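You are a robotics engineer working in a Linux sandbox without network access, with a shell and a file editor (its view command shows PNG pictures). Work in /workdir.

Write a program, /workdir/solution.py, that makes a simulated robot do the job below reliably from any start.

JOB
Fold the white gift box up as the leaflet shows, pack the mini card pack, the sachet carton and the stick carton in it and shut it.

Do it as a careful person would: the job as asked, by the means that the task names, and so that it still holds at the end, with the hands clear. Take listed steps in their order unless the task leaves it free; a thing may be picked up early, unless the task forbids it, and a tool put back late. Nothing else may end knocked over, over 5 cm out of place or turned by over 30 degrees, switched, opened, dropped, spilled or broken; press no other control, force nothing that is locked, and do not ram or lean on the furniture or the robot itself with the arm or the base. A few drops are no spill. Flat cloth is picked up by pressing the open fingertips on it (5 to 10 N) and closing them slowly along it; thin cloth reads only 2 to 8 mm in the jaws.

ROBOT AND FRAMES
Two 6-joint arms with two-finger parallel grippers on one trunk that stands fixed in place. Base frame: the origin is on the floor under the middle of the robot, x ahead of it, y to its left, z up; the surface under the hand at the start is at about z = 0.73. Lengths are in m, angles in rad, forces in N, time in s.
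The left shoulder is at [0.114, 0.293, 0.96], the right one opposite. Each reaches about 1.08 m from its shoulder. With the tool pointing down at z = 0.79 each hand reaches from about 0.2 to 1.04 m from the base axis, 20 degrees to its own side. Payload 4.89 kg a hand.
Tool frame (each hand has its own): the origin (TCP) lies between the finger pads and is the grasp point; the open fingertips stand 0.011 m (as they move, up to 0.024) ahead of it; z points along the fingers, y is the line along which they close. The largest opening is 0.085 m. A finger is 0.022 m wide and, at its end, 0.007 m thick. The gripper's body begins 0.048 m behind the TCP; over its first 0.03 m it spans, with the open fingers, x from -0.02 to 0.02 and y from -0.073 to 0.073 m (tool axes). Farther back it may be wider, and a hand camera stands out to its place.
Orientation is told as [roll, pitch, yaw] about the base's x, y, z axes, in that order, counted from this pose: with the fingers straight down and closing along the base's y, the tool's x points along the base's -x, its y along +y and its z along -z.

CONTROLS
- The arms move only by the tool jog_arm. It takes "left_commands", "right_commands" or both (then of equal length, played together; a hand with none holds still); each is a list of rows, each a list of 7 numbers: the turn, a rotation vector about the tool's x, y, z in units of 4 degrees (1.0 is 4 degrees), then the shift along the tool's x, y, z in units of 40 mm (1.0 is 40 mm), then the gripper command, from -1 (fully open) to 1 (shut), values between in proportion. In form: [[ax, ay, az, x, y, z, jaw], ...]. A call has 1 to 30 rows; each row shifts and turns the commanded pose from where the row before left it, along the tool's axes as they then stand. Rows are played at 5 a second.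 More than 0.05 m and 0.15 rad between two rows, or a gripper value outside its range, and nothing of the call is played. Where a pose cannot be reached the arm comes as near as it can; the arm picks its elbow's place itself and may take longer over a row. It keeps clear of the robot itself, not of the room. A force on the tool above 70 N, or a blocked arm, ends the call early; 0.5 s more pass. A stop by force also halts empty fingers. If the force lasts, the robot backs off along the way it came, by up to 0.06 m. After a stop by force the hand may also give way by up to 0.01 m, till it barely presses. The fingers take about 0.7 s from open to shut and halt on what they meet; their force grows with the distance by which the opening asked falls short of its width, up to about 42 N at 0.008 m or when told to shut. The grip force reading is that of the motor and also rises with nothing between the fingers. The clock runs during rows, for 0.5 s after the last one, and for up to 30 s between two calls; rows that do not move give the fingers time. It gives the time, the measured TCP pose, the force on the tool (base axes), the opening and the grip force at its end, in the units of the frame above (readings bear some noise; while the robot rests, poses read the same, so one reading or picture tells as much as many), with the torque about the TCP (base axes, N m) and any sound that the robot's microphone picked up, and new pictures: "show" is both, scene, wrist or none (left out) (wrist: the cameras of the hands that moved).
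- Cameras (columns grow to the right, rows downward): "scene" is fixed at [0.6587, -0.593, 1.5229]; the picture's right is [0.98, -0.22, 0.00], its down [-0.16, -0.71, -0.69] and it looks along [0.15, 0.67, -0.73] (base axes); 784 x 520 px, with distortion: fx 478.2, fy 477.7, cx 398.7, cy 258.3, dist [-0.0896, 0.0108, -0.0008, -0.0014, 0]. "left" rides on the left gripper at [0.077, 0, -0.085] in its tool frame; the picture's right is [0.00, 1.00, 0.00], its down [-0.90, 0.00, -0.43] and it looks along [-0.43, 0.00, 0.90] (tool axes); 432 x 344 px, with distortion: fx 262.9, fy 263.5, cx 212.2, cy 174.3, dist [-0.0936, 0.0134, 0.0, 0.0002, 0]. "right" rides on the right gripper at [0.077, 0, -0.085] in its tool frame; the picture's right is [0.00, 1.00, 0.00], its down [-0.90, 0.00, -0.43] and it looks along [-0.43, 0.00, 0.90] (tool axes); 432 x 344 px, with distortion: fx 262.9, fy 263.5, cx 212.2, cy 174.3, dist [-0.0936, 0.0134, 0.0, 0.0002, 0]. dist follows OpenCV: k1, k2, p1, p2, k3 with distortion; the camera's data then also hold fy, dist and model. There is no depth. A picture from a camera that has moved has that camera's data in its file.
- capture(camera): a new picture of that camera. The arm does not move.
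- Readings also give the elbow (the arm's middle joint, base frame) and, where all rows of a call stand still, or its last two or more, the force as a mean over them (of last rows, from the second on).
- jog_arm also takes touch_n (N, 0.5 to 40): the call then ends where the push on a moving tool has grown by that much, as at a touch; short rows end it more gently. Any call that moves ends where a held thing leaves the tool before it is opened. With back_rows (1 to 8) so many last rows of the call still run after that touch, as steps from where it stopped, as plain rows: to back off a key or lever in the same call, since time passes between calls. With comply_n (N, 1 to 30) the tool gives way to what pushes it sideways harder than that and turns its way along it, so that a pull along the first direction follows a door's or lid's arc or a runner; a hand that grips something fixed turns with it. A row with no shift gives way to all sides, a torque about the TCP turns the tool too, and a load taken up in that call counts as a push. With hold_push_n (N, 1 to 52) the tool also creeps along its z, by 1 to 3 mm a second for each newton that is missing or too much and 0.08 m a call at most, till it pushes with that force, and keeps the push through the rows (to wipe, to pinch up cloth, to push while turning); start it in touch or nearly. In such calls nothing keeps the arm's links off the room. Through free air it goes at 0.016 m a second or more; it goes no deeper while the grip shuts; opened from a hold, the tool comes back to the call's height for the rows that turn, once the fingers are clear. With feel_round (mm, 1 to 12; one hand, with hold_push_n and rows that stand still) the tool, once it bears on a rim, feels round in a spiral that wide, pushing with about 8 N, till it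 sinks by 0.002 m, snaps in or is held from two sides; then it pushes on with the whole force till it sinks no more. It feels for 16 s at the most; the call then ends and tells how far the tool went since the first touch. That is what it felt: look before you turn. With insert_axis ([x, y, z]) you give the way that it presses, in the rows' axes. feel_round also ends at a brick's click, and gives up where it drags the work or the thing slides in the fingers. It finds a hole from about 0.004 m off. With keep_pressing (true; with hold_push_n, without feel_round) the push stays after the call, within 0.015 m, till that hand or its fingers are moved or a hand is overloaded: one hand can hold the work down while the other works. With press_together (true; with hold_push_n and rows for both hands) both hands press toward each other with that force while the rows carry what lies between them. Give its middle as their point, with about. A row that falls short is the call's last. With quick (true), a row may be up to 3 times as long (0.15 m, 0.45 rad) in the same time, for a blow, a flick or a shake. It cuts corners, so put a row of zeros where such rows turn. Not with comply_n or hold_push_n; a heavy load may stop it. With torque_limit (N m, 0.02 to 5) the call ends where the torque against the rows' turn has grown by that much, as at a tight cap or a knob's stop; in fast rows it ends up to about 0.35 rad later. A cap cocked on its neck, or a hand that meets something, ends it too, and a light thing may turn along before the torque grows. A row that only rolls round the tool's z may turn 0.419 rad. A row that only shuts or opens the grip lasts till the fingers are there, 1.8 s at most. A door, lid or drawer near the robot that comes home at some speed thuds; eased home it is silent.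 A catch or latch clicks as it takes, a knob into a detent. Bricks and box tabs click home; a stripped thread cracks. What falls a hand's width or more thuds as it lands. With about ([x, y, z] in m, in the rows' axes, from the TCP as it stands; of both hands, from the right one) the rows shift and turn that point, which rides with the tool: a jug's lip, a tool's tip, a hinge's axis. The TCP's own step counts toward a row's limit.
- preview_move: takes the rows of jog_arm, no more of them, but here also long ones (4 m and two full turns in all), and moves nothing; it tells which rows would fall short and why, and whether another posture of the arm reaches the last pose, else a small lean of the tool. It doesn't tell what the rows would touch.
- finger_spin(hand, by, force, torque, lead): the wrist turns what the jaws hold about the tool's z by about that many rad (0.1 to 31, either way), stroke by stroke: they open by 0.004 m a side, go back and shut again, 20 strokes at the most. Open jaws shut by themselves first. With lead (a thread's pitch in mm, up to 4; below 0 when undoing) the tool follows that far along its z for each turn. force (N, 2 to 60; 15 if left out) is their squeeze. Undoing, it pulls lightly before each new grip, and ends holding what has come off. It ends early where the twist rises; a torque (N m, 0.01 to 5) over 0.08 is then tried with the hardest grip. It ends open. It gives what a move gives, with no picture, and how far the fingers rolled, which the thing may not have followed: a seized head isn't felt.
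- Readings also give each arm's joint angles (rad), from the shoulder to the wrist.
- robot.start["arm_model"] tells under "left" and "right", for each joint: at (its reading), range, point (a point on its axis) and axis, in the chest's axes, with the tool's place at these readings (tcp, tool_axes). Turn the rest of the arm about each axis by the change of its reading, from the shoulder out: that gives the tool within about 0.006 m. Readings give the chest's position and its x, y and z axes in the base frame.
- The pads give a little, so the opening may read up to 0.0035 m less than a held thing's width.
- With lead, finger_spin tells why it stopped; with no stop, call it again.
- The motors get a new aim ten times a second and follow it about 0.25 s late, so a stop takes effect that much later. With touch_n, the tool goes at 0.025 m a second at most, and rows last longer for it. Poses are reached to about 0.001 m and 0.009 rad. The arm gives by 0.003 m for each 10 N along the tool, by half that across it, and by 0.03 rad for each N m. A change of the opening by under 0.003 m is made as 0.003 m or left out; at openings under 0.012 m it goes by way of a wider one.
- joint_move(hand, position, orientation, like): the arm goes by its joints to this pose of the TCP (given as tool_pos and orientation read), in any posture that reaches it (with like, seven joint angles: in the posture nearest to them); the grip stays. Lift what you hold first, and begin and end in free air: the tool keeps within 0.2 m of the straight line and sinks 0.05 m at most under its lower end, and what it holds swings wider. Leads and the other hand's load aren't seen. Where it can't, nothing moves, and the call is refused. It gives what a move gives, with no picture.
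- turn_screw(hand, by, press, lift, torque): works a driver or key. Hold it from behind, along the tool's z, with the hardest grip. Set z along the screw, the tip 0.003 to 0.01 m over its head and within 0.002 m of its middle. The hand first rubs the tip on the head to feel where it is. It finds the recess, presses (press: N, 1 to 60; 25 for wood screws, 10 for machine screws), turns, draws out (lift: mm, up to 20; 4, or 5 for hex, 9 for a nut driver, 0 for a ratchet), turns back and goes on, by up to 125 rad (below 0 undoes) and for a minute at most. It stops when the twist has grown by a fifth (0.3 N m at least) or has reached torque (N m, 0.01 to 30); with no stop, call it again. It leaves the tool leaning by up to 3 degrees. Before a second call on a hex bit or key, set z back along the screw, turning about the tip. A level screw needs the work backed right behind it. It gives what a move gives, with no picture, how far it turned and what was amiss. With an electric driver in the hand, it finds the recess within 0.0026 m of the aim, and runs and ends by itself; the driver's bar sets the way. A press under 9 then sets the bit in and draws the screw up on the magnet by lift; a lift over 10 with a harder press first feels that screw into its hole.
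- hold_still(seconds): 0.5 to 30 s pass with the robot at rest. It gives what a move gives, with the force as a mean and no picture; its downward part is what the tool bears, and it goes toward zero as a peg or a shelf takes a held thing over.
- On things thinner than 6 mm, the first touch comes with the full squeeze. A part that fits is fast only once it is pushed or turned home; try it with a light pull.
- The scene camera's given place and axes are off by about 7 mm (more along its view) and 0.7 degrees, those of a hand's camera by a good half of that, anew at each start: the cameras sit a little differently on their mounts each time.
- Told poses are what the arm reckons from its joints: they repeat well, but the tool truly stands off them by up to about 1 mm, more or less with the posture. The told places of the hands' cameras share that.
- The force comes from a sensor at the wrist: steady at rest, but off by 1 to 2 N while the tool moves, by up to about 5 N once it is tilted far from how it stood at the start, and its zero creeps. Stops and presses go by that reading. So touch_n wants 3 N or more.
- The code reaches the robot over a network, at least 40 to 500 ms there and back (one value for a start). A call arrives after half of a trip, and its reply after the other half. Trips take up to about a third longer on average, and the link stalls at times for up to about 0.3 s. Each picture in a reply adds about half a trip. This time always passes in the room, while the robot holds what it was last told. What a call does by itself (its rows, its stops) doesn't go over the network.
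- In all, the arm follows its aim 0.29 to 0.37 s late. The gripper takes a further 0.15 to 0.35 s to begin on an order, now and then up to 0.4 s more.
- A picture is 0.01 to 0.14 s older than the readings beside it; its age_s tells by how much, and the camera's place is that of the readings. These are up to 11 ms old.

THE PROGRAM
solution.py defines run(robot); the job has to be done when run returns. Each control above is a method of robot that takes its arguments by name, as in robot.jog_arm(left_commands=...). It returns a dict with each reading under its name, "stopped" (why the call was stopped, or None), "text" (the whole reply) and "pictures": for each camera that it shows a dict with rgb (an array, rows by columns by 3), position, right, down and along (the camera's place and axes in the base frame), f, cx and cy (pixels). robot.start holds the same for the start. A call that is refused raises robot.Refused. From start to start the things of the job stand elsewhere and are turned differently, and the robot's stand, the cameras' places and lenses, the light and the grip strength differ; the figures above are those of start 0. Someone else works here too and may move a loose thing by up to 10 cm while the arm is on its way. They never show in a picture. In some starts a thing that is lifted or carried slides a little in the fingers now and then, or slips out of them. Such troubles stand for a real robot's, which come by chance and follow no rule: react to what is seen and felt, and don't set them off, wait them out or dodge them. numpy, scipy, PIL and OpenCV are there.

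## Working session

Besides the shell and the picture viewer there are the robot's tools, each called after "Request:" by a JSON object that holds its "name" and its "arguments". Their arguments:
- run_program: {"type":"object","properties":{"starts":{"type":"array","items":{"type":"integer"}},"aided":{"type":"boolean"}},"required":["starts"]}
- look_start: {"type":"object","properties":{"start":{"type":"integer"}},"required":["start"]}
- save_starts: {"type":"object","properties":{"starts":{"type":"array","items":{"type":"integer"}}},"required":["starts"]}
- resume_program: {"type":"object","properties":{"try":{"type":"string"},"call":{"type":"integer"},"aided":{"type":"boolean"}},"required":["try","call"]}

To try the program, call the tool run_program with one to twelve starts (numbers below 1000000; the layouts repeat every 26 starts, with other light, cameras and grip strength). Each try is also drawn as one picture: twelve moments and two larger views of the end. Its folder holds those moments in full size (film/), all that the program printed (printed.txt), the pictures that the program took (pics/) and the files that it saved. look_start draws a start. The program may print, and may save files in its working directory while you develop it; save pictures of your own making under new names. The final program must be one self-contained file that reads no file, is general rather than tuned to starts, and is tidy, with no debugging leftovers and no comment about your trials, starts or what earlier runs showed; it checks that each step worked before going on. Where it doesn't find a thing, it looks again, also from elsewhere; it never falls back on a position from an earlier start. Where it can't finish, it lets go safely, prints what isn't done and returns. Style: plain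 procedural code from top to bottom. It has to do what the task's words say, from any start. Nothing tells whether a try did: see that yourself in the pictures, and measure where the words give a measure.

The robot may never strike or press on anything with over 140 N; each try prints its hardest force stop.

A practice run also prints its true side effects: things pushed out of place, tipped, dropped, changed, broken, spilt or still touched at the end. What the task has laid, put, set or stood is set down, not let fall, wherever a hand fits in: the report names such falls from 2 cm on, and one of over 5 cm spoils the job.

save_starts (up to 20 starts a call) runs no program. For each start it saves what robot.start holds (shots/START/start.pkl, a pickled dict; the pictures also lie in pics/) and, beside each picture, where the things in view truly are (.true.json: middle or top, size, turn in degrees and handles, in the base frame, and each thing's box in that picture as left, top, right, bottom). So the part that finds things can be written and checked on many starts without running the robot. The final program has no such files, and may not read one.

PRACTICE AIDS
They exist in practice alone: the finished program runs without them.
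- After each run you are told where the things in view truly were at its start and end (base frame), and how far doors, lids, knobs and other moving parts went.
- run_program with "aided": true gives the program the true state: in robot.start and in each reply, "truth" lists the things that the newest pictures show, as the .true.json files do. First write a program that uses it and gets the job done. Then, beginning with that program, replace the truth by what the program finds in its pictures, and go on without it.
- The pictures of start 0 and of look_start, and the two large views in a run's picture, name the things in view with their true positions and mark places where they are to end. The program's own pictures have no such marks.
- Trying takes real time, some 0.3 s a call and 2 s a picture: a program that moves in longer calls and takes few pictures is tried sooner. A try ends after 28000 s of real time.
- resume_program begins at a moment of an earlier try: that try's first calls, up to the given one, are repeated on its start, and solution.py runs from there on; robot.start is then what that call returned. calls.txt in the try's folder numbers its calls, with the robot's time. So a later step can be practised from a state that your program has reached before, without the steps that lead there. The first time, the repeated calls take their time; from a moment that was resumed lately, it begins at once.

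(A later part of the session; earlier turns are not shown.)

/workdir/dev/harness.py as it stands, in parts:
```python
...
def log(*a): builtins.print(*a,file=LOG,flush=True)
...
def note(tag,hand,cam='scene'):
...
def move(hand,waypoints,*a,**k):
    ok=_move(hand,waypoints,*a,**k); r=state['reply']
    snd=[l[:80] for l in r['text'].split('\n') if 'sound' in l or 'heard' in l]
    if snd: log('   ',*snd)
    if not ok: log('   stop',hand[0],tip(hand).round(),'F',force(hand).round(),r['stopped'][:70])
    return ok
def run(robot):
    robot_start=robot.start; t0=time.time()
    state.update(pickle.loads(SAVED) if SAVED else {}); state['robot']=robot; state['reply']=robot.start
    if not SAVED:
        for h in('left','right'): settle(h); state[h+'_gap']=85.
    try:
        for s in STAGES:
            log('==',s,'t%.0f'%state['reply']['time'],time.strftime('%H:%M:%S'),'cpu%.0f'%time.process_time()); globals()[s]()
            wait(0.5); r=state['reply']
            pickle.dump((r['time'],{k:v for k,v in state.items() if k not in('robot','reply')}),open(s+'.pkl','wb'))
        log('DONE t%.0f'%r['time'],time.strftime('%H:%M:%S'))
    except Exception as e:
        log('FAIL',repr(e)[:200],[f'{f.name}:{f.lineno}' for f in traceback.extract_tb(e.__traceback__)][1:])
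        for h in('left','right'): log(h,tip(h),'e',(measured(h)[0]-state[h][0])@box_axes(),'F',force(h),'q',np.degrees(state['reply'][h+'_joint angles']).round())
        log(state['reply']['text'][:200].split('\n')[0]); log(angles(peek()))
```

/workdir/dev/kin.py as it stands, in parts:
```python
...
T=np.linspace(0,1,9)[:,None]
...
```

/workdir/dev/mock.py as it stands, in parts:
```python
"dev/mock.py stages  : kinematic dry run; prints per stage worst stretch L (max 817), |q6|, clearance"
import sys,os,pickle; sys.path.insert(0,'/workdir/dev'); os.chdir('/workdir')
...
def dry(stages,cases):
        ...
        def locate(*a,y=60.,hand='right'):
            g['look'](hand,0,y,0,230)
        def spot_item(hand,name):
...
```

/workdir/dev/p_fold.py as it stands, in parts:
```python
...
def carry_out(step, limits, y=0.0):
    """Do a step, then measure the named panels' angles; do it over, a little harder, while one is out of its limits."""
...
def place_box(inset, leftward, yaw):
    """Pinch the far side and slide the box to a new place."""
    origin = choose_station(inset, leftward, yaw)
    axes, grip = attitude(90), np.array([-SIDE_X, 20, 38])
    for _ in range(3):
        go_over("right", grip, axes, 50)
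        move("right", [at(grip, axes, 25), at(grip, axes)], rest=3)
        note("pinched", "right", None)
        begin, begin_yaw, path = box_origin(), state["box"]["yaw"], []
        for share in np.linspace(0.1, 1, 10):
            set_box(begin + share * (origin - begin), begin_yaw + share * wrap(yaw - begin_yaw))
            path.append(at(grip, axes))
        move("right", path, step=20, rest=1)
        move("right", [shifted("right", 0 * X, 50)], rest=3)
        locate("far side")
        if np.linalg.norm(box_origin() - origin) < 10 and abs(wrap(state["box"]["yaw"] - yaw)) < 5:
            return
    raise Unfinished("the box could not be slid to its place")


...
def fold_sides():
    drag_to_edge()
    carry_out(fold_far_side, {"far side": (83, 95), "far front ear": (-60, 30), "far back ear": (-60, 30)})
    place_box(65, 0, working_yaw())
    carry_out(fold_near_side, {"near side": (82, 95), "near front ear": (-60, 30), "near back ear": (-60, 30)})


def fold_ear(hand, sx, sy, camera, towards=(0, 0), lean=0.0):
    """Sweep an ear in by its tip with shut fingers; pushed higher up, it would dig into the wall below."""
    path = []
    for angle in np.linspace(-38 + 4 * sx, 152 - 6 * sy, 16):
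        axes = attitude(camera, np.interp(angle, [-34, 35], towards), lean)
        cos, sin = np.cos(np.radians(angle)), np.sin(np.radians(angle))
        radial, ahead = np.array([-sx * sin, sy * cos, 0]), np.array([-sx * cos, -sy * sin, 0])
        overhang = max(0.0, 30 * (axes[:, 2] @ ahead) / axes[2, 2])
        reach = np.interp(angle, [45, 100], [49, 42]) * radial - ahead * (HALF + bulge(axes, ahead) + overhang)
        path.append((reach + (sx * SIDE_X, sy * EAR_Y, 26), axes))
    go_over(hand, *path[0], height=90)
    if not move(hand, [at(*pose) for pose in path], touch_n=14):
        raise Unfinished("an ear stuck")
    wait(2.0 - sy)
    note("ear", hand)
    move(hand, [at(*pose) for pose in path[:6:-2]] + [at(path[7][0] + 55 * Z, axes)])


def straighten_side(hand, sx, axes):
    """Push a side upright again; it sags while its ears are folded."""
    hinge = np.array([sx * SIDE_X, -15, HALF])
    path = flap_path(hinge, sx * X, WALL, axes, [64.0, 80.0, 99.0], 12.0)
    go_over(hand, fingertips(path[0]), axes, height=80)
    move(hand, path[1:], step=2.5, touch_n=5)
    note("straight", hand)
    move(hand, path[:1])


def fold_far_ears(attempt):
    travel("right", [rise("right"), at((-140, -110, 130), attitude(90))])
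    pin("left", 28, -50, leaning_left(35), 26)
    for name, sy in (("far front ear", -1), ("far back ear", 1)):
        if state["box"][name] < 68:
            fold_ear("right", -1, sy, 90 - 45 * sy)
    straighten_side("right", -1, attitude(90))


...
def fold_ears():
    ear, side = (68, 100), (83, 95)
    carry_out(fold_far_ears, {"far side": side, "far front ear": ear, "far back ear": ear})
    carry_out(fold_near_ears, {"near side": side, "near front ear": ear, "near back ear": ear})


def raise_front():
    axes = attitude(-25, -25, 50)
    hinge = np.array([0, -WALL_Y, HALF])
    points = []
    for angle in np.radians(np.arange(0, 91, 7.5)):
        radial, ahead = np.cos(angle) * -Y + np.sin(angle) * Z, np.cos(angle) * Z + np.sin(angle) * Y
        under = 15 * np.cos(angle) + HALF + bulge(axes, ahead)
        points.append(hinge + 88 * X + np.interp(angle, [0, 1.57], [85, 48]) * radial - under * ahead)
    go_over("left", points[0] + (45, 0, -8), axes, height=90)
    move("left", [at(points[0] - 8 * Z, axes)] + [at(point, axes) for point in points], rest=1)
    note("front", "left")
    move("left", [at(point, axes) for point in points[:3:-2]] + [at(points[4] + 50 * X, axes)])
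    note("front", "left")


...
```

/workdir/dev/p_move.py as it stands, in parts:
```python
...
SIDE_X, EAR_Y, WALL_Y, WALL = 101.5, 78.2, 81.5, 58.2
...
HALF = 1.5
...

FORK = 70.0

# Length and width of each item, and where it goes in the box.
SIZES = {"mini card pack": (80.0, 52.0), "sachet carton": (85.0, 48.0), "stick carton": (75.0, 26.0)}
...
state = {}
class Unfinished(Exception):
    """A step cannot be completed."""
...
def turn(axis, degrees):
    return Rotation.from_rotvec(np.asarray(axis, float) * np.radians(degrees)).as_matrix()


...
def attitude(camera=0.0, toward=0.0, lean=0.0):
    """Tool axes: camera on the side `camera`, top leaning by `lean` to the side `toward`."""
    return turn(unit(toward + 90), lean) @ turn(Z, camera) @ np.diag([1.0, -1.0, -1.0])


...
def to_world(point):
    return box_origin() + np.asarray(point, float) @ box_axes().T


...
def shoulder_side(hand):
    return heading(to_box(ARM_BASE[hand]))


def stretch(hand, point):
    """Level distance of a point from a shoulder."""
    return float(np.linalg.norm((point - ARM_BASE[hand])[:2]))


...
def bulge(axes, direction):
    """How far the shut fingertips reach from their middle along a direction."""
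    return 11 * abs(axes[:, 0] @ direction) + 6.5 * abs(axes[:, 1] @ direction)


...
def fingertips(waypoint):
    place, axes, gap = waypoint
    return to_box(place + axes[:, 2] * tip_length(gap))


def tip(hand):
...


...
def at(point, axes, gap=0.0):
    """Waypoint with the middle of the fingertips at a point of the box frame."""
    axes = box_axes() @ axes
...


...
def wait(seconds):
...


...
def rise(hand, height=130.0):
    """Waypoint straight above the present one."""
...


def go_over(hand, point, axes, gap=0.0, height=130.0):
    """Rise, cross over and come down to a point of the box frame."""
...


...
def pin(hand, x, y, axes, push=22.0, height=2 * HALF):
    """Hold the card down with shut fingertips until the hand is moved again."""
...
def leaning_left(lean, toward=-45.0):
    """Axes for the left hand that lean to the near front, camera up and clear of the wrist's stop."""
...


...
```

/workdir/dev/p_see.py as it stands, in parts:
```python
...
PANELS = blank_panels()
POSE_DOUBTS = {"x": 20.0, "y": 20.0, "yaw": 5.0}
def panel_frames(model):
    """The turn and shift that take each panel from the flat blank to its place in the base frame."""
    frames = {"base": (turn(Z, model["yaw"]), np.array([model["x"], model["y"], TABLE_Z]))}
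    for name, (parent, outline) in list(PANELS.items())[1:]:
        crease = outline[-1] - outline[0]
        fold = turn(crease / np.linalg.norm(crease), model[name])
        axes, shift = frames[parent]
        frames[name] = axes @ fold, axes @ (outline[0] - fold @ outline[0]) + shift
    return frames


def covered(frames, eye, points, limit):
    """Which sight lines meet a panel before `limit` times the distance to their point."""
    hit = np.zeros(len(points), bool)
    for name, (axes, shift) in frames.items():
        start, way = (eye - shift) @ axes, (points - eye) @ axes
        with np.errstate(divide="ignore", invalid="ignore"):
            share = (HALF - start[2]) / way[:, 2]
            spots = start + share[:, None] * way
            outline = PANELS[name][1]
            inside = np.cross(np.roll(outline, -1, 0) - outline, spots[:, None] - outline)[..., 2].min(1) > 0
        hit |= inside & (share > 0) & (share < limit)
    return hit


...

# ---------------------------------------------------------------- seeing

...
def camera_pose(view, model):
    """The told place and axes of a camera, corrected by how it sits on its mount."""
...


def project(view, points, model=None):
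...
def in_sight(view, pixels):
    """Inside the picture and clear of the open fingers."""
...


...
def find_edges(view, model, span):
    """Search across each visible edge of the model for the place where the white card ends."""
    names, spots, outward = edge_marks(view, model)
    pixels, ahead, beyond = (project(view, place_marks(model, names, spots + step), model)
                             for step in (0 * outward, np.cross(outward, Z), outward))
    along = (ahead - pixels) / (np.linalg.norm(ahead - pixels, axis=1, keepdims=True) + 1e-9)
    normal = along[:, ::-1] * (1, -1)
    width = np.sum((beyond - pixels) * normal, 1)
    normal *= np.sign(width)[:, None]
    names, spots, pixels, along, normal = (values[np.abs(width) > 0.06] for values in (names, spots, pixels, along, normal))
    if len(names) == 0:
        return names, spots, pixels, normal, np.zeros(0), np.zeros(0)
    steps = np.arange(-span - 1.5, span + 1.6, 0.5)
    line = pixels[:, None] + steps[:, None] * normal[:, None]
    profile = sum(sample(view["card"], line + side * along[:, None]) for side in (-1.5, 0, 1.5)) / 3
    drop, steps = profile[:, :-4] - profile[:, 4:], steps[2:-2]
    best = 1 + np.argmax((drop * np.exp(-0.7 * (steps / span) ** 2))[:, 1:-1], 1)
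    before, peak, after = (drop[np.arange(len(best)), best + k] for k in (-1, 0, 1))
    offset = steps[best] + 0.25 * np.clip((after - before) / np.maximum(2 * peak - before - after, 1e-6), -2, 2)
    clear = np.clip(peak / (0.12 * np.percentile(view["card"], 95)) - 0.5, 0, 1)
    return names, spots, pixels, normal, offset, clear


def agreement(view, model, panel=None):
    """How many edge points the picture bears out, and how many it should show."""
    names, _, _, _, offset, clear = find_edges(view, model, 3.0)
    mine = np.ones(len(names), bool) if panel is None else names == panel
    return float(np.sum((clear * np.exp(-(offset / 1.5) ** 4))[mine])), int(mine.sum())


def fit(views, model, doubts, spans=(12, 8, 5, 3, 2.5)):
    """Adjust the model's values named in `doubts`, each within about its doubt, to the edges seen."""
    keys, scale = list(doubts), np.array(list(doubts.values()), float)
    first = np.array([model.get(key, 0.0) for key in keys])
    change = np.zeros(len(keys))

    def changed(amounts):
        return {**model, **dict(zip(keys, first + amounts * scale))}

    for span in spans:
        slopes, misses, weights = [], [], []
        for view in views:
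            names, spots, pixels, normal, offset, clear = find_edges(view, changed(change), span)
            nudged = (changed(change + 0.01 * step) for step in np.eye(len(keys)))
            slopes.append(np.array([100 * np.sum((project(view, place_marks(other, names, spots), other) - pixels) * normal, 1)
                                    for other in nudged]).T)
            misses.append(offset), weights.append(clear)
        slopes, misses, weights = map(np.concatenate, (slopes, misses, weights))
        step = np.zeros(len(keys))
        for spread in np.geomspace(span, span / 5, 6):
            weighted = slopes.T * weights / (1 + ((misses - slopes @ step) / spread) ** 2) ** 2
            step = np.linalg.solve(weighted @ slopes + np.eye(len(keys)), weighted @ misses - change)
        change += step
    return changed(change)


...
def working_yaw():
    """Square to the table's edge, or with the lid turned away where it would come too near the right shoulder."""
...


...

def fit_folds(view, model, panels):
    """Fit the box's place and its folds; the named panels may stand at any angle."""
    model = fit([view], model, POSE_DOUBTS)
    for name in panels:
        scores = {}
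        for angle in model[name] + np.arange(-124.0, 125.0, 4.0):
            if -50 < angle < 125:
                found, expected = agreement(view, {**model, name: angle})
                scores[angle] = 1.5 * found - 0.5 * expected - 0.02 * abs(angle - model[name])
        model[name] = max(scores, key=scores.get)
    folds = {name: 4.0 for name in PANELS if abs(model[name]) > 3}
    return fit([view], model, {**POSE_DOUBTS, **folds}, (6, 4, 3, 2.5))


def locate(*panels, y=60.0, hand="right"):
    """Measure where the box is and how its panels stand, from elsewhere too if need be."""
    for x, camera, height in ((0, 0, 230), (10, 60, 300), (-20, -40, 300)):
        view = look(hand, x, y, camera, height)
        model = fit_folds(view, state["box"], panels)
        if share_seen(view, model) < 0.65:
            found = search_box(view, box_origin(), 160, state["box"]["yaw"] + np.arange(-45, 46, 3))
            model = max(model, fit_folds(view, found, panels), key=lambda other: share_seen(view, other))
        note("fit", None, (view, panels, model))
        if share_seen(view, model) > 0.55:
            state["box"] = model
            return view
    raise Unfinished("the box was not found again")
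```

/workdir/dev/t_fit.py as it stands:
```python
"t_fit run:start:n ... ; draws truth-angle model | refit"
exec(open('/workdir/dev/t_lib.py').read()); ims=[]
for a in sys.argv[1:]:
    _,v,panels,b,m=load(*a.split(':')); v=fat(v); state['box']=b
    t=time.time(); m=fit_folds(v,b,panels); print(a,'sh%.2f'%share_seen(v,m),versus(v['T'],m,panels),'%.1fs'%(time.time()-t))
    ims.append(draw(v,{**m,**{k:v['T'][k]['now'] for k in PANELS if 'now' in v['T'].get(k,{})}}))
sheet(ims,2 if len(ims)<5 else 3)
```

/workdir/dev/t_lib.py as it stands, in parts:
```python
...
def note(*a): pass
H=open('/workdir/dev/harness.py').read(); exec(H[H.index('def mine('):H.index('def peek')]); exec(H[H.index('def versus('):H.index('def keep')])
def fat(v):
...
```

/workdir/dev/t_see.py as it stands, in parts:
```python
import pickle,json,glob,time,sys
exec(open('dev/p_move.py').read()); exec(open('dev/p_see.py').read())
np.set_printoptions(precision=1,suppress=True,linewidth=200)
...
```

View /workdir/dev/m1.png

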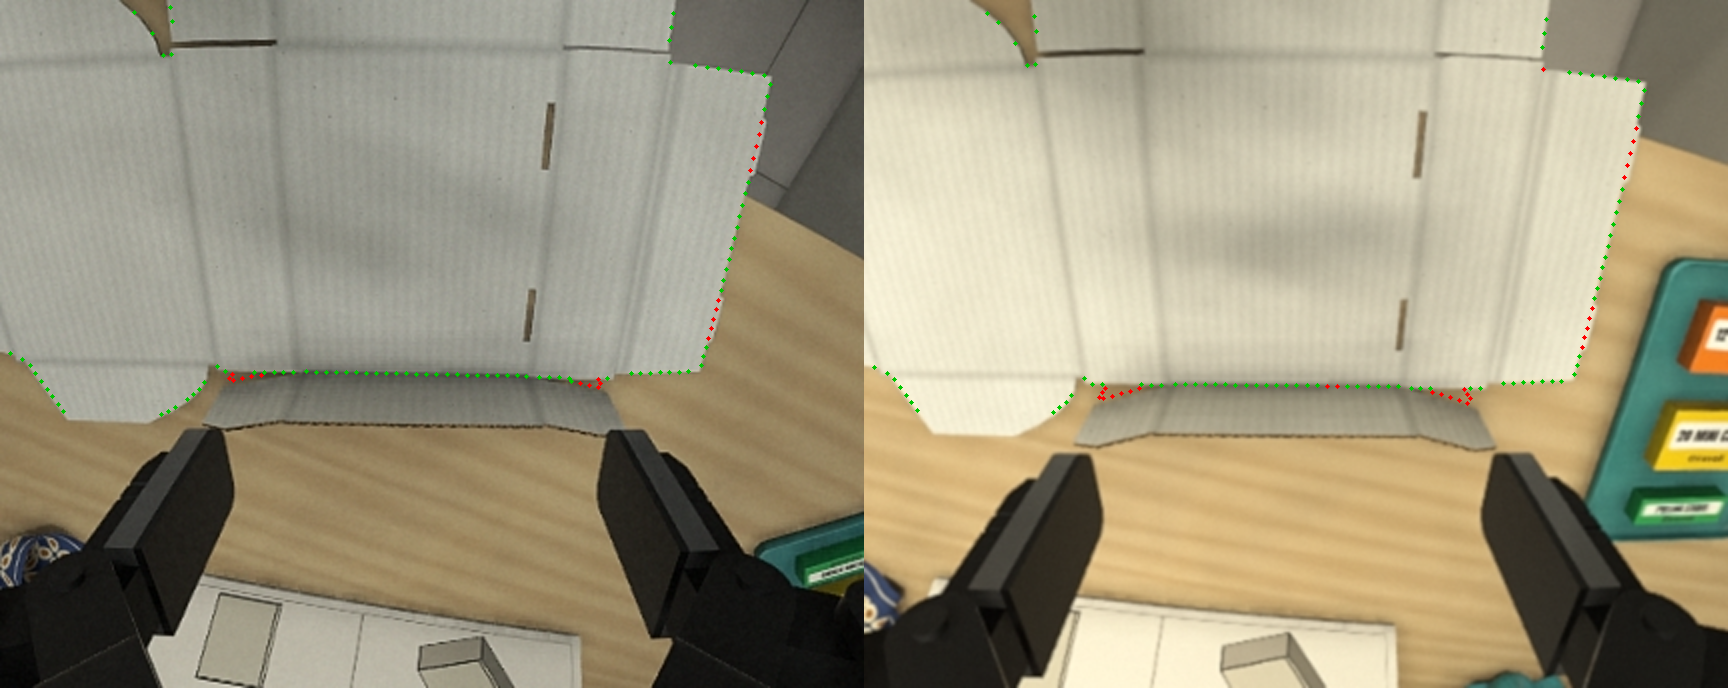

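```bash
cd /workdir; sed -i 's/crease = outline\[-1\] - outline\[0\]/crease = outline[0] - outline[-1]/' dev/p_see.py; python dev/t_fit.py 38:0:4 38:20:3 38:22:4 38:22:6; dev/last 3 'pin|edge|pris|fold' | awk '/####/{n=0} n++<8'
```

```text
38:0:4 sh0.87 err [ 0.5 -1.3] 0.3 fs:86/86 ffe:-13/-12 fbe:-11/-12 5.0s
38:20:3 sh0.85 err [ 0.4 -0.5] 0.0 fs:88/87 ffe:-19/-18 fbe:-18/-18 4.9s
38:22:4 sh0.83 err [ 0.7 -1.7] -0.1 fs:88/88 ffe:-20/-18 fbe:-20/-18 5.2s
38:22:6 sh0.80 err [ 0.9 -2. ] -0.1 fs:-31/95 ffe:109/-41 fbe:37/-41 5.2s
#### runs/038_start0
 edge [65.22, 360.32, 568.22]
== fold_sides t24 03:52:28 cpu11
pin l t58 [35 -45 8] e [0 0 0] F [3 -4 23] w0.0 
edge r t63 [-166 15 -0] e [-2.4 -0.2 2.3] F [-8 -0 4] w0.0 
prised r t67 [-156 16 31] e [-2.6 0.8 0.7] F [-9 3 0] w0.0 fs:33
folded r t81 [-71 14 24] e [-2.5 -0.6 4.5] F [-5 0 8] w0.0 fs:147 fbe:-28 ffe:-28
pin l t120 [35 -44 8] e [0 0 0] F [3 -4 24] w0.0 
#### runs/038_start20
 edge [64.35, 315.08, 568.64]
== fold_sides t25 03:52:27 cpu11
pin l t49 [35 -45 8] e [0 0 0] F [5 -3 19] w0.0 
edge r t54 [-166 15 -0] e [-2.9 -0.2 2.4] F [-6 -0 3] w0.0 
edge r t56 [-166 15 -0] e [-4 -0.1 2.4] F [-8 -1 2] w0.0 
prised r t59 [-156 16 31] e [-3.9 0.8 1.4] F [-10 2 -0] w0.0 fs:33
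folded r t73 [-70 15 23] e [-3.6 -0.2 3.7] F [-6 -0 9] w0.0 fs:149 fbe:-38 ffe:-38
#### runs/038_start22
 edge [92.13, 315.18, 568.21]
== fold_sides t25 03:52:28 cpu11
pin l t63 [35 -45 8] e [0 0 0] F [9 1 22] w0.0 
edge r t69 [-166 15 -0] e [-3 -0.3 2.2] F [-5 -1 3] w0.0 
edge r t70 [-166 15 -0] e [-4.3 -0.3 2.2] F [-6 1 3] w0.0 
edge r t72 [-166 15 -0] e [-5.3 -0.2 2.2] F [-10 1 3] w0.0 
prised r t75 [-156 16 30] e [-5 1 1.4] F [-9 2 1] w0.0 fs:32
```

```bash
cd /workdir; python - <<'E'
s=open('dev/p_see.py').read()
a=s.index('def covered('); b=s.index('# ---------------------------------------------------------------- seeing')
s=s[:a]+'''def first_panel(frames, eye, points):
    """Along the sight line to each point, the share of the way at which it first meets a panel."""
    first = np.full(len(points), np.inf)
    for name, (axes, shift) in frames.items():
        start, way = (eye - shift) @ axes, (points - eye) @ axes
        share = (HALF - start[2]) / np.where(np.abs(way[:, 2]) < 1e-6, 1e-6, way[:, 2])
        outline = PANELS[name][1]
        inward = np.cross(Z, np.roll(outline, -1, 0) - outline)
        inside = ((start + share[:, None] * way) @ inward.T > np.sum(outline * inward, 1)).all(1)
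        first = np.where(inside & (share > 0), np.minimum(first, share), first)
    return first


def outline_marks():
    """Points along each panel's outline: panel, flat place, way out of the panel, and whether it is on a crease."""
    marks = []
    for name, (_, outline) in PANELS.items():
        for first, second in zip(outline, np.roll(outline, -1, 0)):
            length = np.linalg.norm(second - first)
            along = (second - first) / length
            marks += [(name, first + step * along, np.cross(along, Z)) for step in np.arange(5.0, length - 3, 7.0)]
    names, spots, outward = map(np.array, zip(*marks))
    flat = dict.fromkeys(PANELS, (np.eye(3), 0 * Z))
    return names, spots, outward, first_panel(flat, 1e6 * Z, spots + 2 * outward) < 2


MARKS = outline_marks()


def place_marks(frames, names, spots):
    points = np.zeros(spots.shape)
    for name, (axes, shift) in frames.items():
        mine = names == name
        points[..., mine, :] = spots[..., mine, :] @ axes.T + shift
    return points


def edge_marks(view, model):
    """The marks on those edges of the box that a camera can see, set on the faces turned to it."""
    frames, eye = panel_frames(model), camera_pose(view, model)[0]
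    names, spots, outward, creased = MARKS
    spots = spots.copy()
    for name, (axes, shift) in frames.items():
        spots[names == name, 2] += np.sign((eye - shift) @ axes[:, 2] - HALF) * HALF
    points = place_marks(frames, names, np.array([spots, spots + 5 * outward, spots - 4 * outward]))
    shares = first_panel(frames, eye, points.reshape(-1, 3)).reshape(3, -1)
    shown = (shares.min(0) > 0.993) & ~(creased & (shares[1] < 2)) & in_sight(view, project(view, points[0], model))
    return names[shown], spots[shown], outward[shown]


'''+s[b:]
s=s.replace('''    pixels, ahead, beyond = (project(view, place_marks(model, names, spots + step), model)
                             for step in (0 * outward, np.cross(outward, Z), outward))
''','''    steps = np.array([0 * outward, np.cross(outward, Z), outward])
    pixels, ahead, beyond = project(view, place_marks(panel_frames(model), names, spots + steps), model)
''')
s=s.replace('''            slopes.append(np.array([100 * np.sum((project(view, place_marks(other, names, spots), other) - pixels) * normal, 1)
                                    for other in nudged]).T)
''','''            shifts = [project(view, place_marks(panel_frames(other), names, spots), other) - pixels for other in nudged]
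            slopes.append(100 * np.sum(shifts * normal, 2).T)
''')
s=s.replace('''def agreement(view, model, panel=None):''','def agreement(view, model):').replace('''    names, _, _, _, offset, clear = find_edges(view, model, 3.0)
    mine = np.ones(len(names), bool) if panel is None else names == panel
    return float(np.sum((clear * np.exp(-(offset / 1.5) ** 4))[mine])), int(mine.sum())
''','''    offset, clear = find_edges(view, model, 3.0)[4:]
    return float(np.sum(clear * np.exp(-(offset / 1.5) ** 4))), len(offset)
''')
a=s.index('def fit_folds('); b=s.index('def locate(')
s=s[:a]+'''def fit_folds(view, model, panels):
    """Fit the box's place and its folds; the named panels may stand at any angle."""
    model = fit([view], model, POSE_DOUBTS)
    expected_angles = dict(model)
    for name in 2 * panels:
        scores = {}
        for angle in np.arange(-51.0 if "ear" in name else 0.0, 118.0, 3.0):
            found, expected = agreement(view, {**model, name: angle})
            scores[angle] = 1.5 * found - 0.5 * expected - 0.03 * abs(angle - expected_angles[name])
        model[name] = max(scores, key=scores.get)
    folds = {name: 4.0 for name in PANELS if abs(model[name]) > 3}
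    return fit([view], model, {**POSE_DOUBTS, **folds}, (6, 4, 3, 2.5))


'''+s[b:]
open('dev/p_see.py','w').write(s)
s=open('dev/p_move.py').read()
s=s.replace("return Rotation.from_rotvec(np.asarray(axis, float) * np.radians(degrees)).as_matrix()","return cv2.Rodrigues(np.asarray(axis, float) * np.radians(degrees))[0]")
open('dev/p_move.py','w').write(s)
s=open('dev/p_fold.py').read()
s=s.replace('(83, 95), "far front ear": (-60, 30), "far back ear": (-60, 30)','(82, 98), "far front ear": (-60, 20), "far back ear": (-60, 20)').replace('(82, 95), "near front ear": (-60, 30), "near back ear": (-60, 30)','(82, 98), "near front ear": (-60, 20), "near back ear": (-60, 20)').replace('(68, 100), (83, 95)','(68, 100), (82, 98)')
open('dev/p_fold.py','w').write(s)
E
python dev/t_fit.py 38:0:4 38:20:3 38:22:4 38:22:6 38:0:6 38:0:2; dev/mk survey,fold_sides,fold_ears,fold_front,fold_lid_panels,pack,shut_box v=1
```

```text
38:0:4 sh0.87 err [ 0.6 -1.3] 0.3 fs:86/86 ffe:-14/-12 fbe:-12/-12 2.3s
38:20:3 sh0.85 err [ 0.1 -0.5] 0.1 fs:88/87 ffe:-19/-18 fbe:-18/-18 2.0s
38:22:4 sh0.83 err [ 0.7 -1.7] -0.1 fs:88/88 ffe:-20/-18 fbe:-19/-18 2.2s
38:22:6 sh0.84 err [ 0.8 -2. ] -0.1 fs:95/95 ffe:-44/-41 fbe:-41/-41 2.4s
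38:0:6 sh0.86 err [ 0.8 -1.5] 0.1 fs:95/95 ffe:-42/-40 fbe:-40/-40 2.5s
38:0:2 sh0.94 err [ 0.7 -0.8] 0.2 0.1s
```

Request:
{"name": "run_program", "arguments": {"starts": [0,20], "aided": true}}

```text
start 0: the program ran to its end; ended at 349 s after 118 calls; force stops 0; side effects: none; picture: runs/039_start0/film.png
truly, at the start (base frame, m): white gift box middle [0.771, 0.045, 0.731], turned -163.0 degrees; mini card pack middle [0.84, 0.388, 0.742], turned -49.0 degrees; white gift box inside top [0.771, 0.043, 0.733], turned -163.0 degrees; sachet carton middle [0.9, 0.441, 0.742], turned -50.0 degrees; stick carton middle [0.79, 0.344, 0.742], turned -48.0 degrees; white gift box right side middle [0.646, 0.007, 0.731], turned to 0.0 degrees (shut 90.0, open 0.0); white gift box right back ear middle [0.677, -0.096, 0.731], turned to 0.0 degrees (shut 90.0, open 0.0); white gift box right front ear middle [0.615, 0.11, 0.731], turned to -0.0 degrees (shut 90.0, open 0.0); white gift box right lid wing middle [0.719, -0.2, 0.731], turned to 0.0 degrees (shut 90.0, open 0.0); white gift box back wall middle [0.803, -0.062, 0.731], turned to -0.0 degrees (shut 90.0, open 0.0); white gift box front wall middle [0.739, 0.151, 0.731], turned to -0.0 degrees (shut 90.0, open 0.0); white gift box wall top middle [0.73, 0.182, 0.731], turned to -0.0 degrees (shut 90.0, open 0.0); white gift box inner wall middle [0.72, 0.212, 0.731], turned to -0.0 degrees (shut 90.0, open 0.0); white gift box lid middle [0.833, -0.163, 0.731], turned to 0.0 degrees (shut 90.0, open 0.0)
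truly, at the end (base frame, m): white gift box middle [0.644, -0.12, 0.731], turned -178.0 degrees; mini card pack middle [0.84, 0.388, 0.742], turned -49.0 degrees; white gift box inside top [0.644, -0.122, 0.733], turned -178.0 degrees; sachet carton middle [0.9, 0.441, 0.742], turned -50.0 degrees; stick carton middle [0.79, 0.344, 0.742], turned -48.0 degrees; white gift box right side middle [0.542, -0.124, 0.761], turned to 87.2 degrees (shut 90.0, open 0.0); white gift box right front ear middle [0.53, -0.018, 0.76], turned to -15.9 degrees (shut 90.0, open 0.0); white gift box left front ear middle [0.723, -0.037, 0.768], turned to 86.5 degrees (shut 90.0, open 0.0); white gift box left back ear middle [0.73, -0.201, 0.768], turned to 78.2 degrees (shut 90.0, open 0.0); white gift box left side middle [0.754, -0.116, 0.759], turned to 73.2 degrees (shut 90.0, open 0.0); white gift box right back ear middle [0.553, -0.23, 0.761], turned to 15.2 degrees (shut 90.0, open 0.0); white gift box front wall middle [0.64, -0.009, 0.732], turned to 0.3 degrees (shut 90.0, open 0.0); white gift box back wall middle [0.649, -0.231, 0.732], turned to 0.0 degrees (shut 90.0, open 0.0); white gift box wall top middle [0.639, 0.023, 0.732], turned to 0.2 degrees (shut 90.0, open 0.0); white gift box inner wall middle [0.638, 0.055, 0.732], turned to -0.0 degrees (shut 90.0, open 0.0); white gift box lid middle [0.652, -0.336, 0.732], turned to -0.0 degrees (shut 90.0, open 0.0)
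truly, parts that move: white gift box right side turns from 90 (shut) to 0 (open) degrees: 0 at the start, 0 to 148.8 on the way, 87.2 at the end; white gift box right back ear turns from 90 (shut) to 0 (open) degrees: 0 at the start, -35.5 to 34.4 on the way, 15.2 at the end; white gift box right front ear turns from 90 (shut) to 0 (open) degrees: -0 at the start, -35.6 to -0 on the way, -15.9 at the end; white gift box right lid wing turns from 90 (shut) to 0 (open) degrees: 0 at the start, 0 to 0.2 on the way, 0.2 at the end; white gift box back wall turns from 90 (shut) to 0 (open) degrees: -0 at the start, -4.1 to 0.3 on the way, 0 at the end; white gift box front wall turns from 90 (shut) to 0 (open) degrees: -0 at the start, -0 to 1.7 on the way, 0.3 at the end; white gift box wall top turns from 90 (shut) to 0 (open) degrees: -0 at the start, -0 to 0.2 on the way, 0.2 at the end; white gift box inner wall turns from 90 (shut) to 0 (open) degrees: -0 at the start, -0 to -0 on the way, -0 at the end

start 20: the program ran to its end; ended at 288 s after 108 calls; force stops 0; side effects: none; picture: runs/039_start20/film.png
truly, at the start (base frame, m): white gift box middle [0.515, -0.587, 0.731], turned 153.0 degrees; mini card pack middle [0.755, -0.301, 0.742], turned 55.0 degrees; white gift box inside top [0.514, -0.588, 0.733], turned 153.0 degrees; sachet carton middle [0.689, -0.255, 0.742], turned 54.0 degrees; stick carton middle [0.81, -0.339, 0.742], turned 56.0 degrees; white gift box back wall middle [0.464, -0.685, 0.731], turned to -0.0 degrees (shut 90.0, open 0.0); white gift box left side middle [0.631, -0.647, 0.731], turned to 0.0 degrees (shut 90.0, open 0.0); white gift box left back ear middle [0.581, -0.742, 0.731], turned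 to 0.0 degrees (shut 90.0, open 0.0); white gift box right side middle [0.399, -0.527, 0.731], turned to 0.0 degrees (shut 90.0, open 0.0); white gift box front wall middle [0.566, -0.488, 0.731], turned to -0.0 degrees (shut 90.0, open 0.0); white gift box right back ear middle [0.35, -0.622, 0.731], turned to 0.0 degrees (shut 90.0, open 0.0); white gift box lid middle [0.415, -0.779, 0.731], turned to 0.0 degrees (shut 90.0, open 0.0); white gift box wall top middle [0.581, -0.46, 0.731], turned to -0.0 degrees (shut 90.0, open 0.0); white gift box left front ear middle [0.68, -0.551, 0.731], turned to -0.0 degrees (shut 90.0, open 0.0); white gift box right front ear middle [0.449, -0.431, 0.731], turned to -0.0 degrees (shut 90.0, open 0.0); white gift box left lid wing middle [0.52, -0.837, 0.731], turned to 0.0 degrees (shut 90.0, open 0.0)
truly, at the end (base frame, m): white gift box middle [0.44, -0.463, 0.731], turned 150.0 degrees; mini card pack middle [0.755, -0.301, 0.742], turned 55.0 degrees; white gift box inside top [0.439, -0.465, 0.733], turned 150.0 degrees; sachet carton middle [0.689, -0.255, 0.742], turned 54.0 degrees; stick carton middle [0.81, -0.339, 0.742], turned 56.0 degrees; white gift box right front ear middle [0.392, -0.315, 0.759], turned to -18.9 degrees (shut 90.0, open 0.0); white gift box right side middle [0.348, -0.411, 0.76], turned to 82.0 degrees (shut 90.0, open 0.0); white gift box left front ear middle [0.551, -0.434, 0.768], turned to 86.3 degrees (shut 90.0, open 0.0); white gift box left back ear middle [0.471, -0.576, 0.768], turned to 80.7 degrees (shut 90.0, open 0.0); white gift box left side middle [0.536, -0.518, 0.759], turned to 72.8 degrees (shut 90.0, open 0.0); white gift box right back ear middle [0.288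, -0.499, 0.759], turned to -18.8 degrees (shut 90.0, open 0.0); white gift box front wall middle [0.495, -0.367, 0.732], turned to 0.2 degrees (shut 90.0, open 0.0); white gift box wall top middle [0.511, -0.339, 0.732], turned to 0.1 degrees (shut 90.0, open 0.0); white gift box back wall middle [0.386, -0.56, 0.732], turned to 0.1 degrees (shut 90.0, open 0.0); white gift box inner wall middle [0.526, -0.311, 0.732], turned to -0.0 degrees (shut 90.0, open 0.0); white gift box lid middle [0.334, -0.652, 0.732], turned to -0.2 degrees (shut 90.0, open 0.0)
truly, parts that move: white gift box back wall turns from 90 (shut) to 0 (open) degrees: -0 at the start, -0.1 to 0.3 on the way, 0.1 at the end; white gift box left side turns from 90 (shut) to 0 (open) degrees: 0 at the start, 0 to 147.4 on the way, 72.8 at the end; white gift box left back ear turns from 90 (shut) to 0 (open) degrees: 0 at the start, -29.3 to 143.2 on the way, 80.7 at the end; white gift box right side turns from 90 (shut) to 0 (open) degrees: 0 at the start, 0 to 150.5 on the way, 82 at the end; white gift box front wall turns from 90 (shut) to 0 (open) degrees: -0 at the start, -0 to 0.2 on the way, 0.2 at the end; white gift box right back ear turns from 90 (shut) to 0 (open) degrees: 0 at the start, -42 to 0.1 on the way, -18.8 at the end; white gift box lid turns from 90 (shut) to 0 (open) degrees: 0 at the start, -0.4 to 0.1 on the way, -0.2 at the end; white gift box wall top turns from 90 (shut) to 0 (open) degrees: -0 at the start, -0 to 0.2 on the way, 0.1 at the end
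```

```bash
/workdir/dev/last 2 '==|fit|FAIL|PRINT|AMISS|stop|DONE|heard'
```

```text
#### runs/039_start0
== survey t0 03:56:48 cpu1
== fold_sides t23 03:57:07 cpu10
 fit2 t35 moved [13.3 -5.6] 4.4 sh0.94 err [0.8 -0.2] 0.1
 fit3 t44 moved [2.5 0.1] 1.1 sh0.91 err [0.6 -0.3] 0.1
 fit4 t101 moved [1.7 0.9] -0.8 sh0.87 err [0.7 -0.9] 0.2 fs:86/86 ffe:-14/-13 fbe:-12/-13
 fit5 t120 moved [0.6 1.9] 0.4 sh0.84 err [0.9 -0.2] 0.1 fs:87/86
 fit6 t160 moved [-3.2 -1.5] -0.4 sh0.74 err [0.8 -0.3] 0.1 ns:87/87 nfe:-16/-16 nbe:-3/-16
== fold_ears t164 03:58:36 cpu16
 stop r [-116 -15 48] F [-0 0 -0] stopped in row 11 (right hand): the force on the tool changed by as mu
 fit7 t235 moved [-1 -0.2] -0.3 sh0.58 err [0.7 -1.1] 0.1 ns:89/77 nbe:-3/-16 fs:87/87 ffe:87/87 fbe:78/78
 stop l [85 126 26] F [4 -3 -0] stopped in row 9 (left hand): the force on the tool changed by as much
PRINT Trouble: an ear stuck
 fit8 t273 moved [-0.6 -0.5] 0.8 sh0.69 err [0.8 -1.6] 0.1 ns:87/87 nfe:-24/-16 nbe:-3/2
 AMISS ['near front ear', 'near back ear']
 stop l [80 126 27] F [1 0 -1] stopped in row 10 (left hand): the force on the tool changed by as muc
PRINT Trouble: an ear stuck
 fit9 t309 moved [-2.8 -0.2] 0.9 sh0.73 err [0.6 -1] 0.1 ns:87/87 nfe:-20/-16 nbe:15/15
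 AMISS ['near front ear', 'near back ear']
 stop l [81 126 26] F [0 1 -1] stopped in row 9 (left hand): the force on the tool changed by as much
PRINT Trouble: an ear stuck
 fit10 t345 moved [-2.7 -0] 0.8 sh0.74 err [0.6 -0.7] 0.2 ns:87/87 nfe:-16/-16 nbe:15/15
 AMISS ['near front ear', 'near back ear']
FAIL Unfinished('not in place: near front ear, near back ear') ['fold_ears:877', 'carry_out:770']
#### runs/039_start20
== survey t0 03:56:48 cpu1
== fold_sides t24 03:57:07 cpu10
 fit2 t35 moved [0.5 4.2] -5.8 sh0.91 err [0.5 0.1] 0.1
 fit3 t90 moved [0.2 0.5] -0.5 sh0.86 err [0.3 -0.6] 0.0 fs:87/86 ffe:-14/-13 fbe:-13/-13
 fit4 t110 moved [-0.6 -0.1] -0.2 sh0.86 err [0.2 -0.1] 0.1 fs:87/86
 fit5 t150 moved [-2.3 -1.6] -0.4 sh0.73 err [0.8 -0.7] 0.1 ns:88/88 nfe:-21/-19 nbe:-10/-19
== fold_ears t154 03:58:29 cpu16
 stop r [-116 -15 47] F [-3 1 0] stopped in row 11 (right hand): the force on the tool changed by as mu
 fit6 t224 moved [-1 1.4] -0.1 sh0.67 err [-0 -1.1] 0.1 nbe:-9/-19 fs:88/87 ffe:87/86 fbe:81/81
PRINT Trouble: the left hand did not reach its place
 fit7 t245 moved [-0.2 -0.1] 0.0 sh0.68 err [0.4 -0.8] -0.0 ns:82/82 nfe:-19/-19 nbe:-9/-19
 AMISS ['near side', 'near front ear', 'near back ear']
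PRINT Trouble: the left hand did not reach its place
 fit8 t265 moved [0.4 -0.5] -0.0 sh0.68 err [0.5 -0.9] -0.0 ns:82/82 nfe:-19/-19 nbe:-9/-19
 AMISS ['near front ear', 'near back ear']
PRINT Trouble: the left hand did not reach its place
 fit9 t284 moved [-0.3 0.5] -0.0 sh0.68 err [0.3 -0.7] -0.1 ns:82/82 nfe:-19/-19 nbe:-9/-19
 AMISS ['near front ear', 'near back ear']
FAIL Unfinished('not in place: near front ear, near back ear') ['fold_ears:877', 'carry_out:770']
```

```bash
cd /workdir
python - <<'E'
s=open('dev/p_fold.py').read()
a=s.index('def fold_ear('); b=s.index('def straighten_side(')
s=s[:a]+'''def fold_ear(hand, sx, sy, axes):
    """Sweep an ear in by its tip with shut fingers; pushed higher up, it would dig into the wall below."""
    points = []
    for angle in np.linspace(-38 + 4 * sx, 152 - 6 * sy, 16):
        cos, sin = np.cos(np.radians(angle)), np.sin(np.radians(angle))
        radial, ahead = np.array([-sx * sin, sy * cos, 0]), np.array([-sx * cos, -sy * sin, 0])
        overhang = max(0.0, 30 * (axes[:, 2] @ ahead) / axes[2, 2])
        reach = np.interp(angle, [45, 100], [49, 42]) * radial - ahead * (HALF + bulge(axes, ahead) + overhang)
        points.append(reach + (sx * SIDE_X, sy * EAR_Y, 26))
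    go_over(hand, points[0], axes, height=90)
    if not move(hand, [at(point, axes) for point in points], touch_n=14):
        raise Unfinished("an ear stuck")
    wait(2.0 - sy)
    note("ear", hand)
    move(hand, [at(point, axes) for point in points[:6:-2]] + [at(points[7] + 55 * Z, axes)])


'''+s[b:]
a=s.index('def fold_far_ears('); b=s.index('def raise_front(')
s=s[:a]+'''def fold_three_ears(attempt):
    travel("right", [rise("right"), at((-140, -110, 130), attitude(90))])
    pin("left", 28, -50, leaning_left(35), 26)
    for name, sx, sy in (("far front ear", -1, -1), ("far back ear", -1, 1), ("near back ear", 1, 1)):
        if state["box"][name] < EAR_LIMITS[0]:
            fold_ear("right", sx, sy, attitude(90 + 45 * sx * sy))
    straighten_side("right", -1, attitude(90))


def fold_last_ear(attempt):
    pin("right", -30, 40, attitude(90, 150, 8), 26)
    if state["box"]["near front ear"] < EAR_LIMITS[0]:
        fold_ear("left", 1, -1, attitude(shoulder_side("left") + 165, -70, 28))
    straighten_side("left", 1, attitude(-50, -50, 45))


def fold_ears():
    """The right hand cannot work close to its shoulder, so the box may have to go farther in for a while."""
    cramped = 305 - stretch("right", to_world((142, 112, 0)))
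    if cramped > 0:
        place_box(75 + cramped, 0, working_yaw())
    carry_out(fold_three_ears, {"near side": (60, 100), "far side": SIDE_LIMITS, "far front ear": EAR_LIMITS,
                                "far back ear": EAR_LIMITS, "near back ear": EAR_LIMITS})
    if cramped > 0:
        place_box(65, 0, working_yaw())
    carry_out(fold_last_ear, {"near side": SIDE_LIMITS, "near front ear": EAR_LIMITS})


'''+s[b:]
s=s.replace('(82, 98), "far front ear": (-60, 20)','SIDE_LIMITS, "far front ear": (-60, 20)').replace('(82, 98), "near front ear": (-60, 20)','SIDE_LIMITS, "near front ear": (-60, 20)')
s=s.replace('locate("far side")','locate("far side", y=20)')
open('dev/p_fold.py','w').write(s)
s=open('dev/p_move.py').read()
s=s.replace('FORK = 70.0\n','FORK = 70.0\nSIDE_LIMITS, EAR_LIMITS = (82, 98), (68, 100)\n')
open('dev/p_move.py','w').write(s)
s=open('dev/p_see.py').read()
s=s.replace('((0, 0, 230), (10, 60, 300), (-20, -40, 300))','((10, 0, 265), (10, 60, 300), (-20, -40, 300))')
open('dev/p_see.py','w').write(s)
s=open('dev/mock.py').read()
s=s.replace("g['look'](hand,0,y,0,230)","g['look'](hand,10,y,0,265)")
open('dev/mock.py','w').write(s)
s=open('dev/harness.py').read()
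s=s.replace("def run(robot):","""_travel=travel
def travel(hand,waypoints,*a,**k):
    try: _travel(hand,waypoints,*a,**k)
    except Unfinished:
        log('   MISS',[f.name for f in traceback.extract_stack()[-4:-1]],fingertips(waypoints[-1]).round(),'got',tip(hand).round(),'%.0f'%np.degrees(Rotation.from_matrix(state[hand][1].T@waypoints[-1][1]).magnitude()),'q',np.degrees(state['reply'][hand+'_joint angles']).round()); raise
def run(robot):""")
open('dev/harness.py','w').write(s)
E
dev/mk2 0,1 20,22 fold_sides,fold_ears,fold_front,fold_lid_panels | grep -v '^s 0'; dev/mk fold_ears,fold_front,fold_lid_panels,pack,shut_box 39 fold_sides v=1
```

```text
fold_three_ears 0: 30cam-w3 | 1: 31cam-w3
s 20:100/2 | 20:100/2 | 20:65/10 | 20:168.13758335114488/-6 | 20:65/10 | 20:65/-118 | 20:122/-118 | 22:100/-150 | 22:100/-150 | 22:100/-150 | 22:65/-150 | 22:65/-262 | 22:122/-262
fold_near_side 20: -1lw2P
fold_three_ears 20: 33cam-w3 | 22: 27cam-w3
lock_front 20: 11lw2P
fold_flap 20: 35cam-upper
fold_near_wing 20: 17link-upper
resume 039_start20 ['56', '153.8', 's', 'hold_still']
```

Request:
{"name": "resume_program", "arguments": {"try": "039_start20", "call": 56, "aided": true}}

```text
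start 20: the program ran to its end; ended at 750 s after 224 calls; force stops 1, the hardest at 72 N; side effects: none; picture: runs/040_start20/film.png
truly, at the start (base frame, m): white gift box middle [0.515, -0.587, 0.731], turned 153.0 degrees; mini card pack middle [0.755, -0.301, 0.742], turned 55.0 degrees; white gift box inside top [0.514, -0.588, 0.733], turned 153.0 degrees; sachet carton middle [0.689, -0.255, 0.742], turned 54.0 degrees; stick carton middle [0.81, -0.339, 0.742], turned 56.0 degrees; white gift box back wall middle [0.464, -0.685, 0.731], turned to -0.0 degrees (shut 90.0, open 0.0); white gift box left side middle [0.631, -0.647, 0.731], turned to 0.0 degrees (shut 90.0, open 0.0); white gift box left back ear middle [0.581, -0.742, 0.731], turned to 0.0 degrees (shut 90.0, open 0.0); white gift box right side middle [0.399, -0.527, 0.731], turned to 0.0 degrees (shut 90.0, open 0.0); white gift box front wall middle [0.566, -0.488, 0.731], turned to -0.0 degrees (shut 90.0, open 0.0); white gift box right back ear middle [0.35, -0.622, 0.731], turned to 0.0 degrees (shut 90.0, open 0.0); white gift box lid middle [0.415, -0.779, 0.731], turned to 0.0 degrees (shut 90.0, open 0.0); white gift box wall top middle [0.581, -0.46, 0.731], turned to -0.0 degrees (shut 90.0, open 0.0); white gift box left front ear middle [0.68, -0.551, 0.731], turned to -0.0 degrees (shut 90.0, open 0.0); white gift box right front ear middle [0.449, -0.431, 0.731], turned to -0.0 degrees (shut 90.0, open 0.0); white gift box left lid wing middle [0.52, -0.837, 0.731], turned to 0.0 degrees (shut 90.0, open 0.0)
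truly, at the end (base frame, m): white gift box middle [0.55, -0.371, 0.731], turned 146.0 degrees; mini card pack middle [0.755, -0.301, 0.742], turned 55.0 degrees; white gift box inside top [0.549, -0.372, 0.733], turned 146.0 degrees; sachet carton middle [0.689, -0.255, 0.742], turned 54.0 degrees; stick carton middle [0.81, -0.339, 0.742], turned 56.0 degrees; white gift box lid flap middle [0.418, -0.569, 0.867], turned to 76.2 degrees (shut 90.0, open 0.0); white gift box left lid wing middle [0.528, -0.575, 0.812], turned to 95.6 degrees (shut 90.0, open 0.0); white gift box right lid wing middle [0.37, -0.469, 0.812], turned to 94.7 degrees (shut 90.0, open 0.0); white gift box lid middle [0.442, -0.533, 0.793], turned to 34.3 degrees (shut 90.0, open 0.0); white gift box left back ear middle [0.564, -0.481, 0.761], turned to 79.0 degrees (shut 90.0, open 0.0); white gift box wall top middle [0.594, -0.305, 0.79], turned to 85.6 degrees (shut 90.0, open 0.0); white gift box right back ear middle [0.443, -0.399, 0.761], turned to 80.4 degrees (shut 90.0, open 0.0); white gift box left side middle [0.635, -0.427, 0.761], turned to 88.9 degrees (shut 90.0, open 0.0); white gift box right side middle [0.465, -0.314, 0.761], turned to 89.0 degrees (shut 90.0, open 0.0); white gift box back wall middle [0.489, -0.462, 0.736], turned to 8.9 degrees (shut 90.0, open 0.0); white gift box inner wall middle [0.592, -0.308, 0.761], turned to 93.7 degrees (shut 90.0, open 0.0)
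truly, parts that move: white gift box back wall turns from 90 (shut) to 0 (open) degrees: -0 at the start, -0.4 to 26.9 on the way, 8.9 at the end; white gift box left side turns from 90 (shut) to 0 (open) degrees: 0 at the start, 0 to 147.4 on the way, 88.9 at the end; white gift box left back ear turns from 90 (shut) to 0 (open) degrees: 0 at the start, -29.3 to 143 on the way, 79 at the end; white gift box right side turns from 90 (shut) to 0 (open) degrees: 0 at the start, 0 to 150.5 on the way, 89 at the end; white gift box front wall turns from 90 (shut) to 0 (open) degrees: -0 at the start, -0 to 90.4 on the way, 89.5 at the end; white gift box right back ear turns from 90 (shut) to 0 (open) degrees: 0 at the start, -42 to 146 on the way, 80.4 at the end; white gift box lid turns from 90 (shut) to 0 (open) degrees: 0 at the start, -0.3 to 73.3 on the way, 34.3 at the end; white gift box wall top turns from 90 (shut) to 0 (open) degrees: -0 at the start, -0 to 98.2 on the way, 85.6 at the end
```

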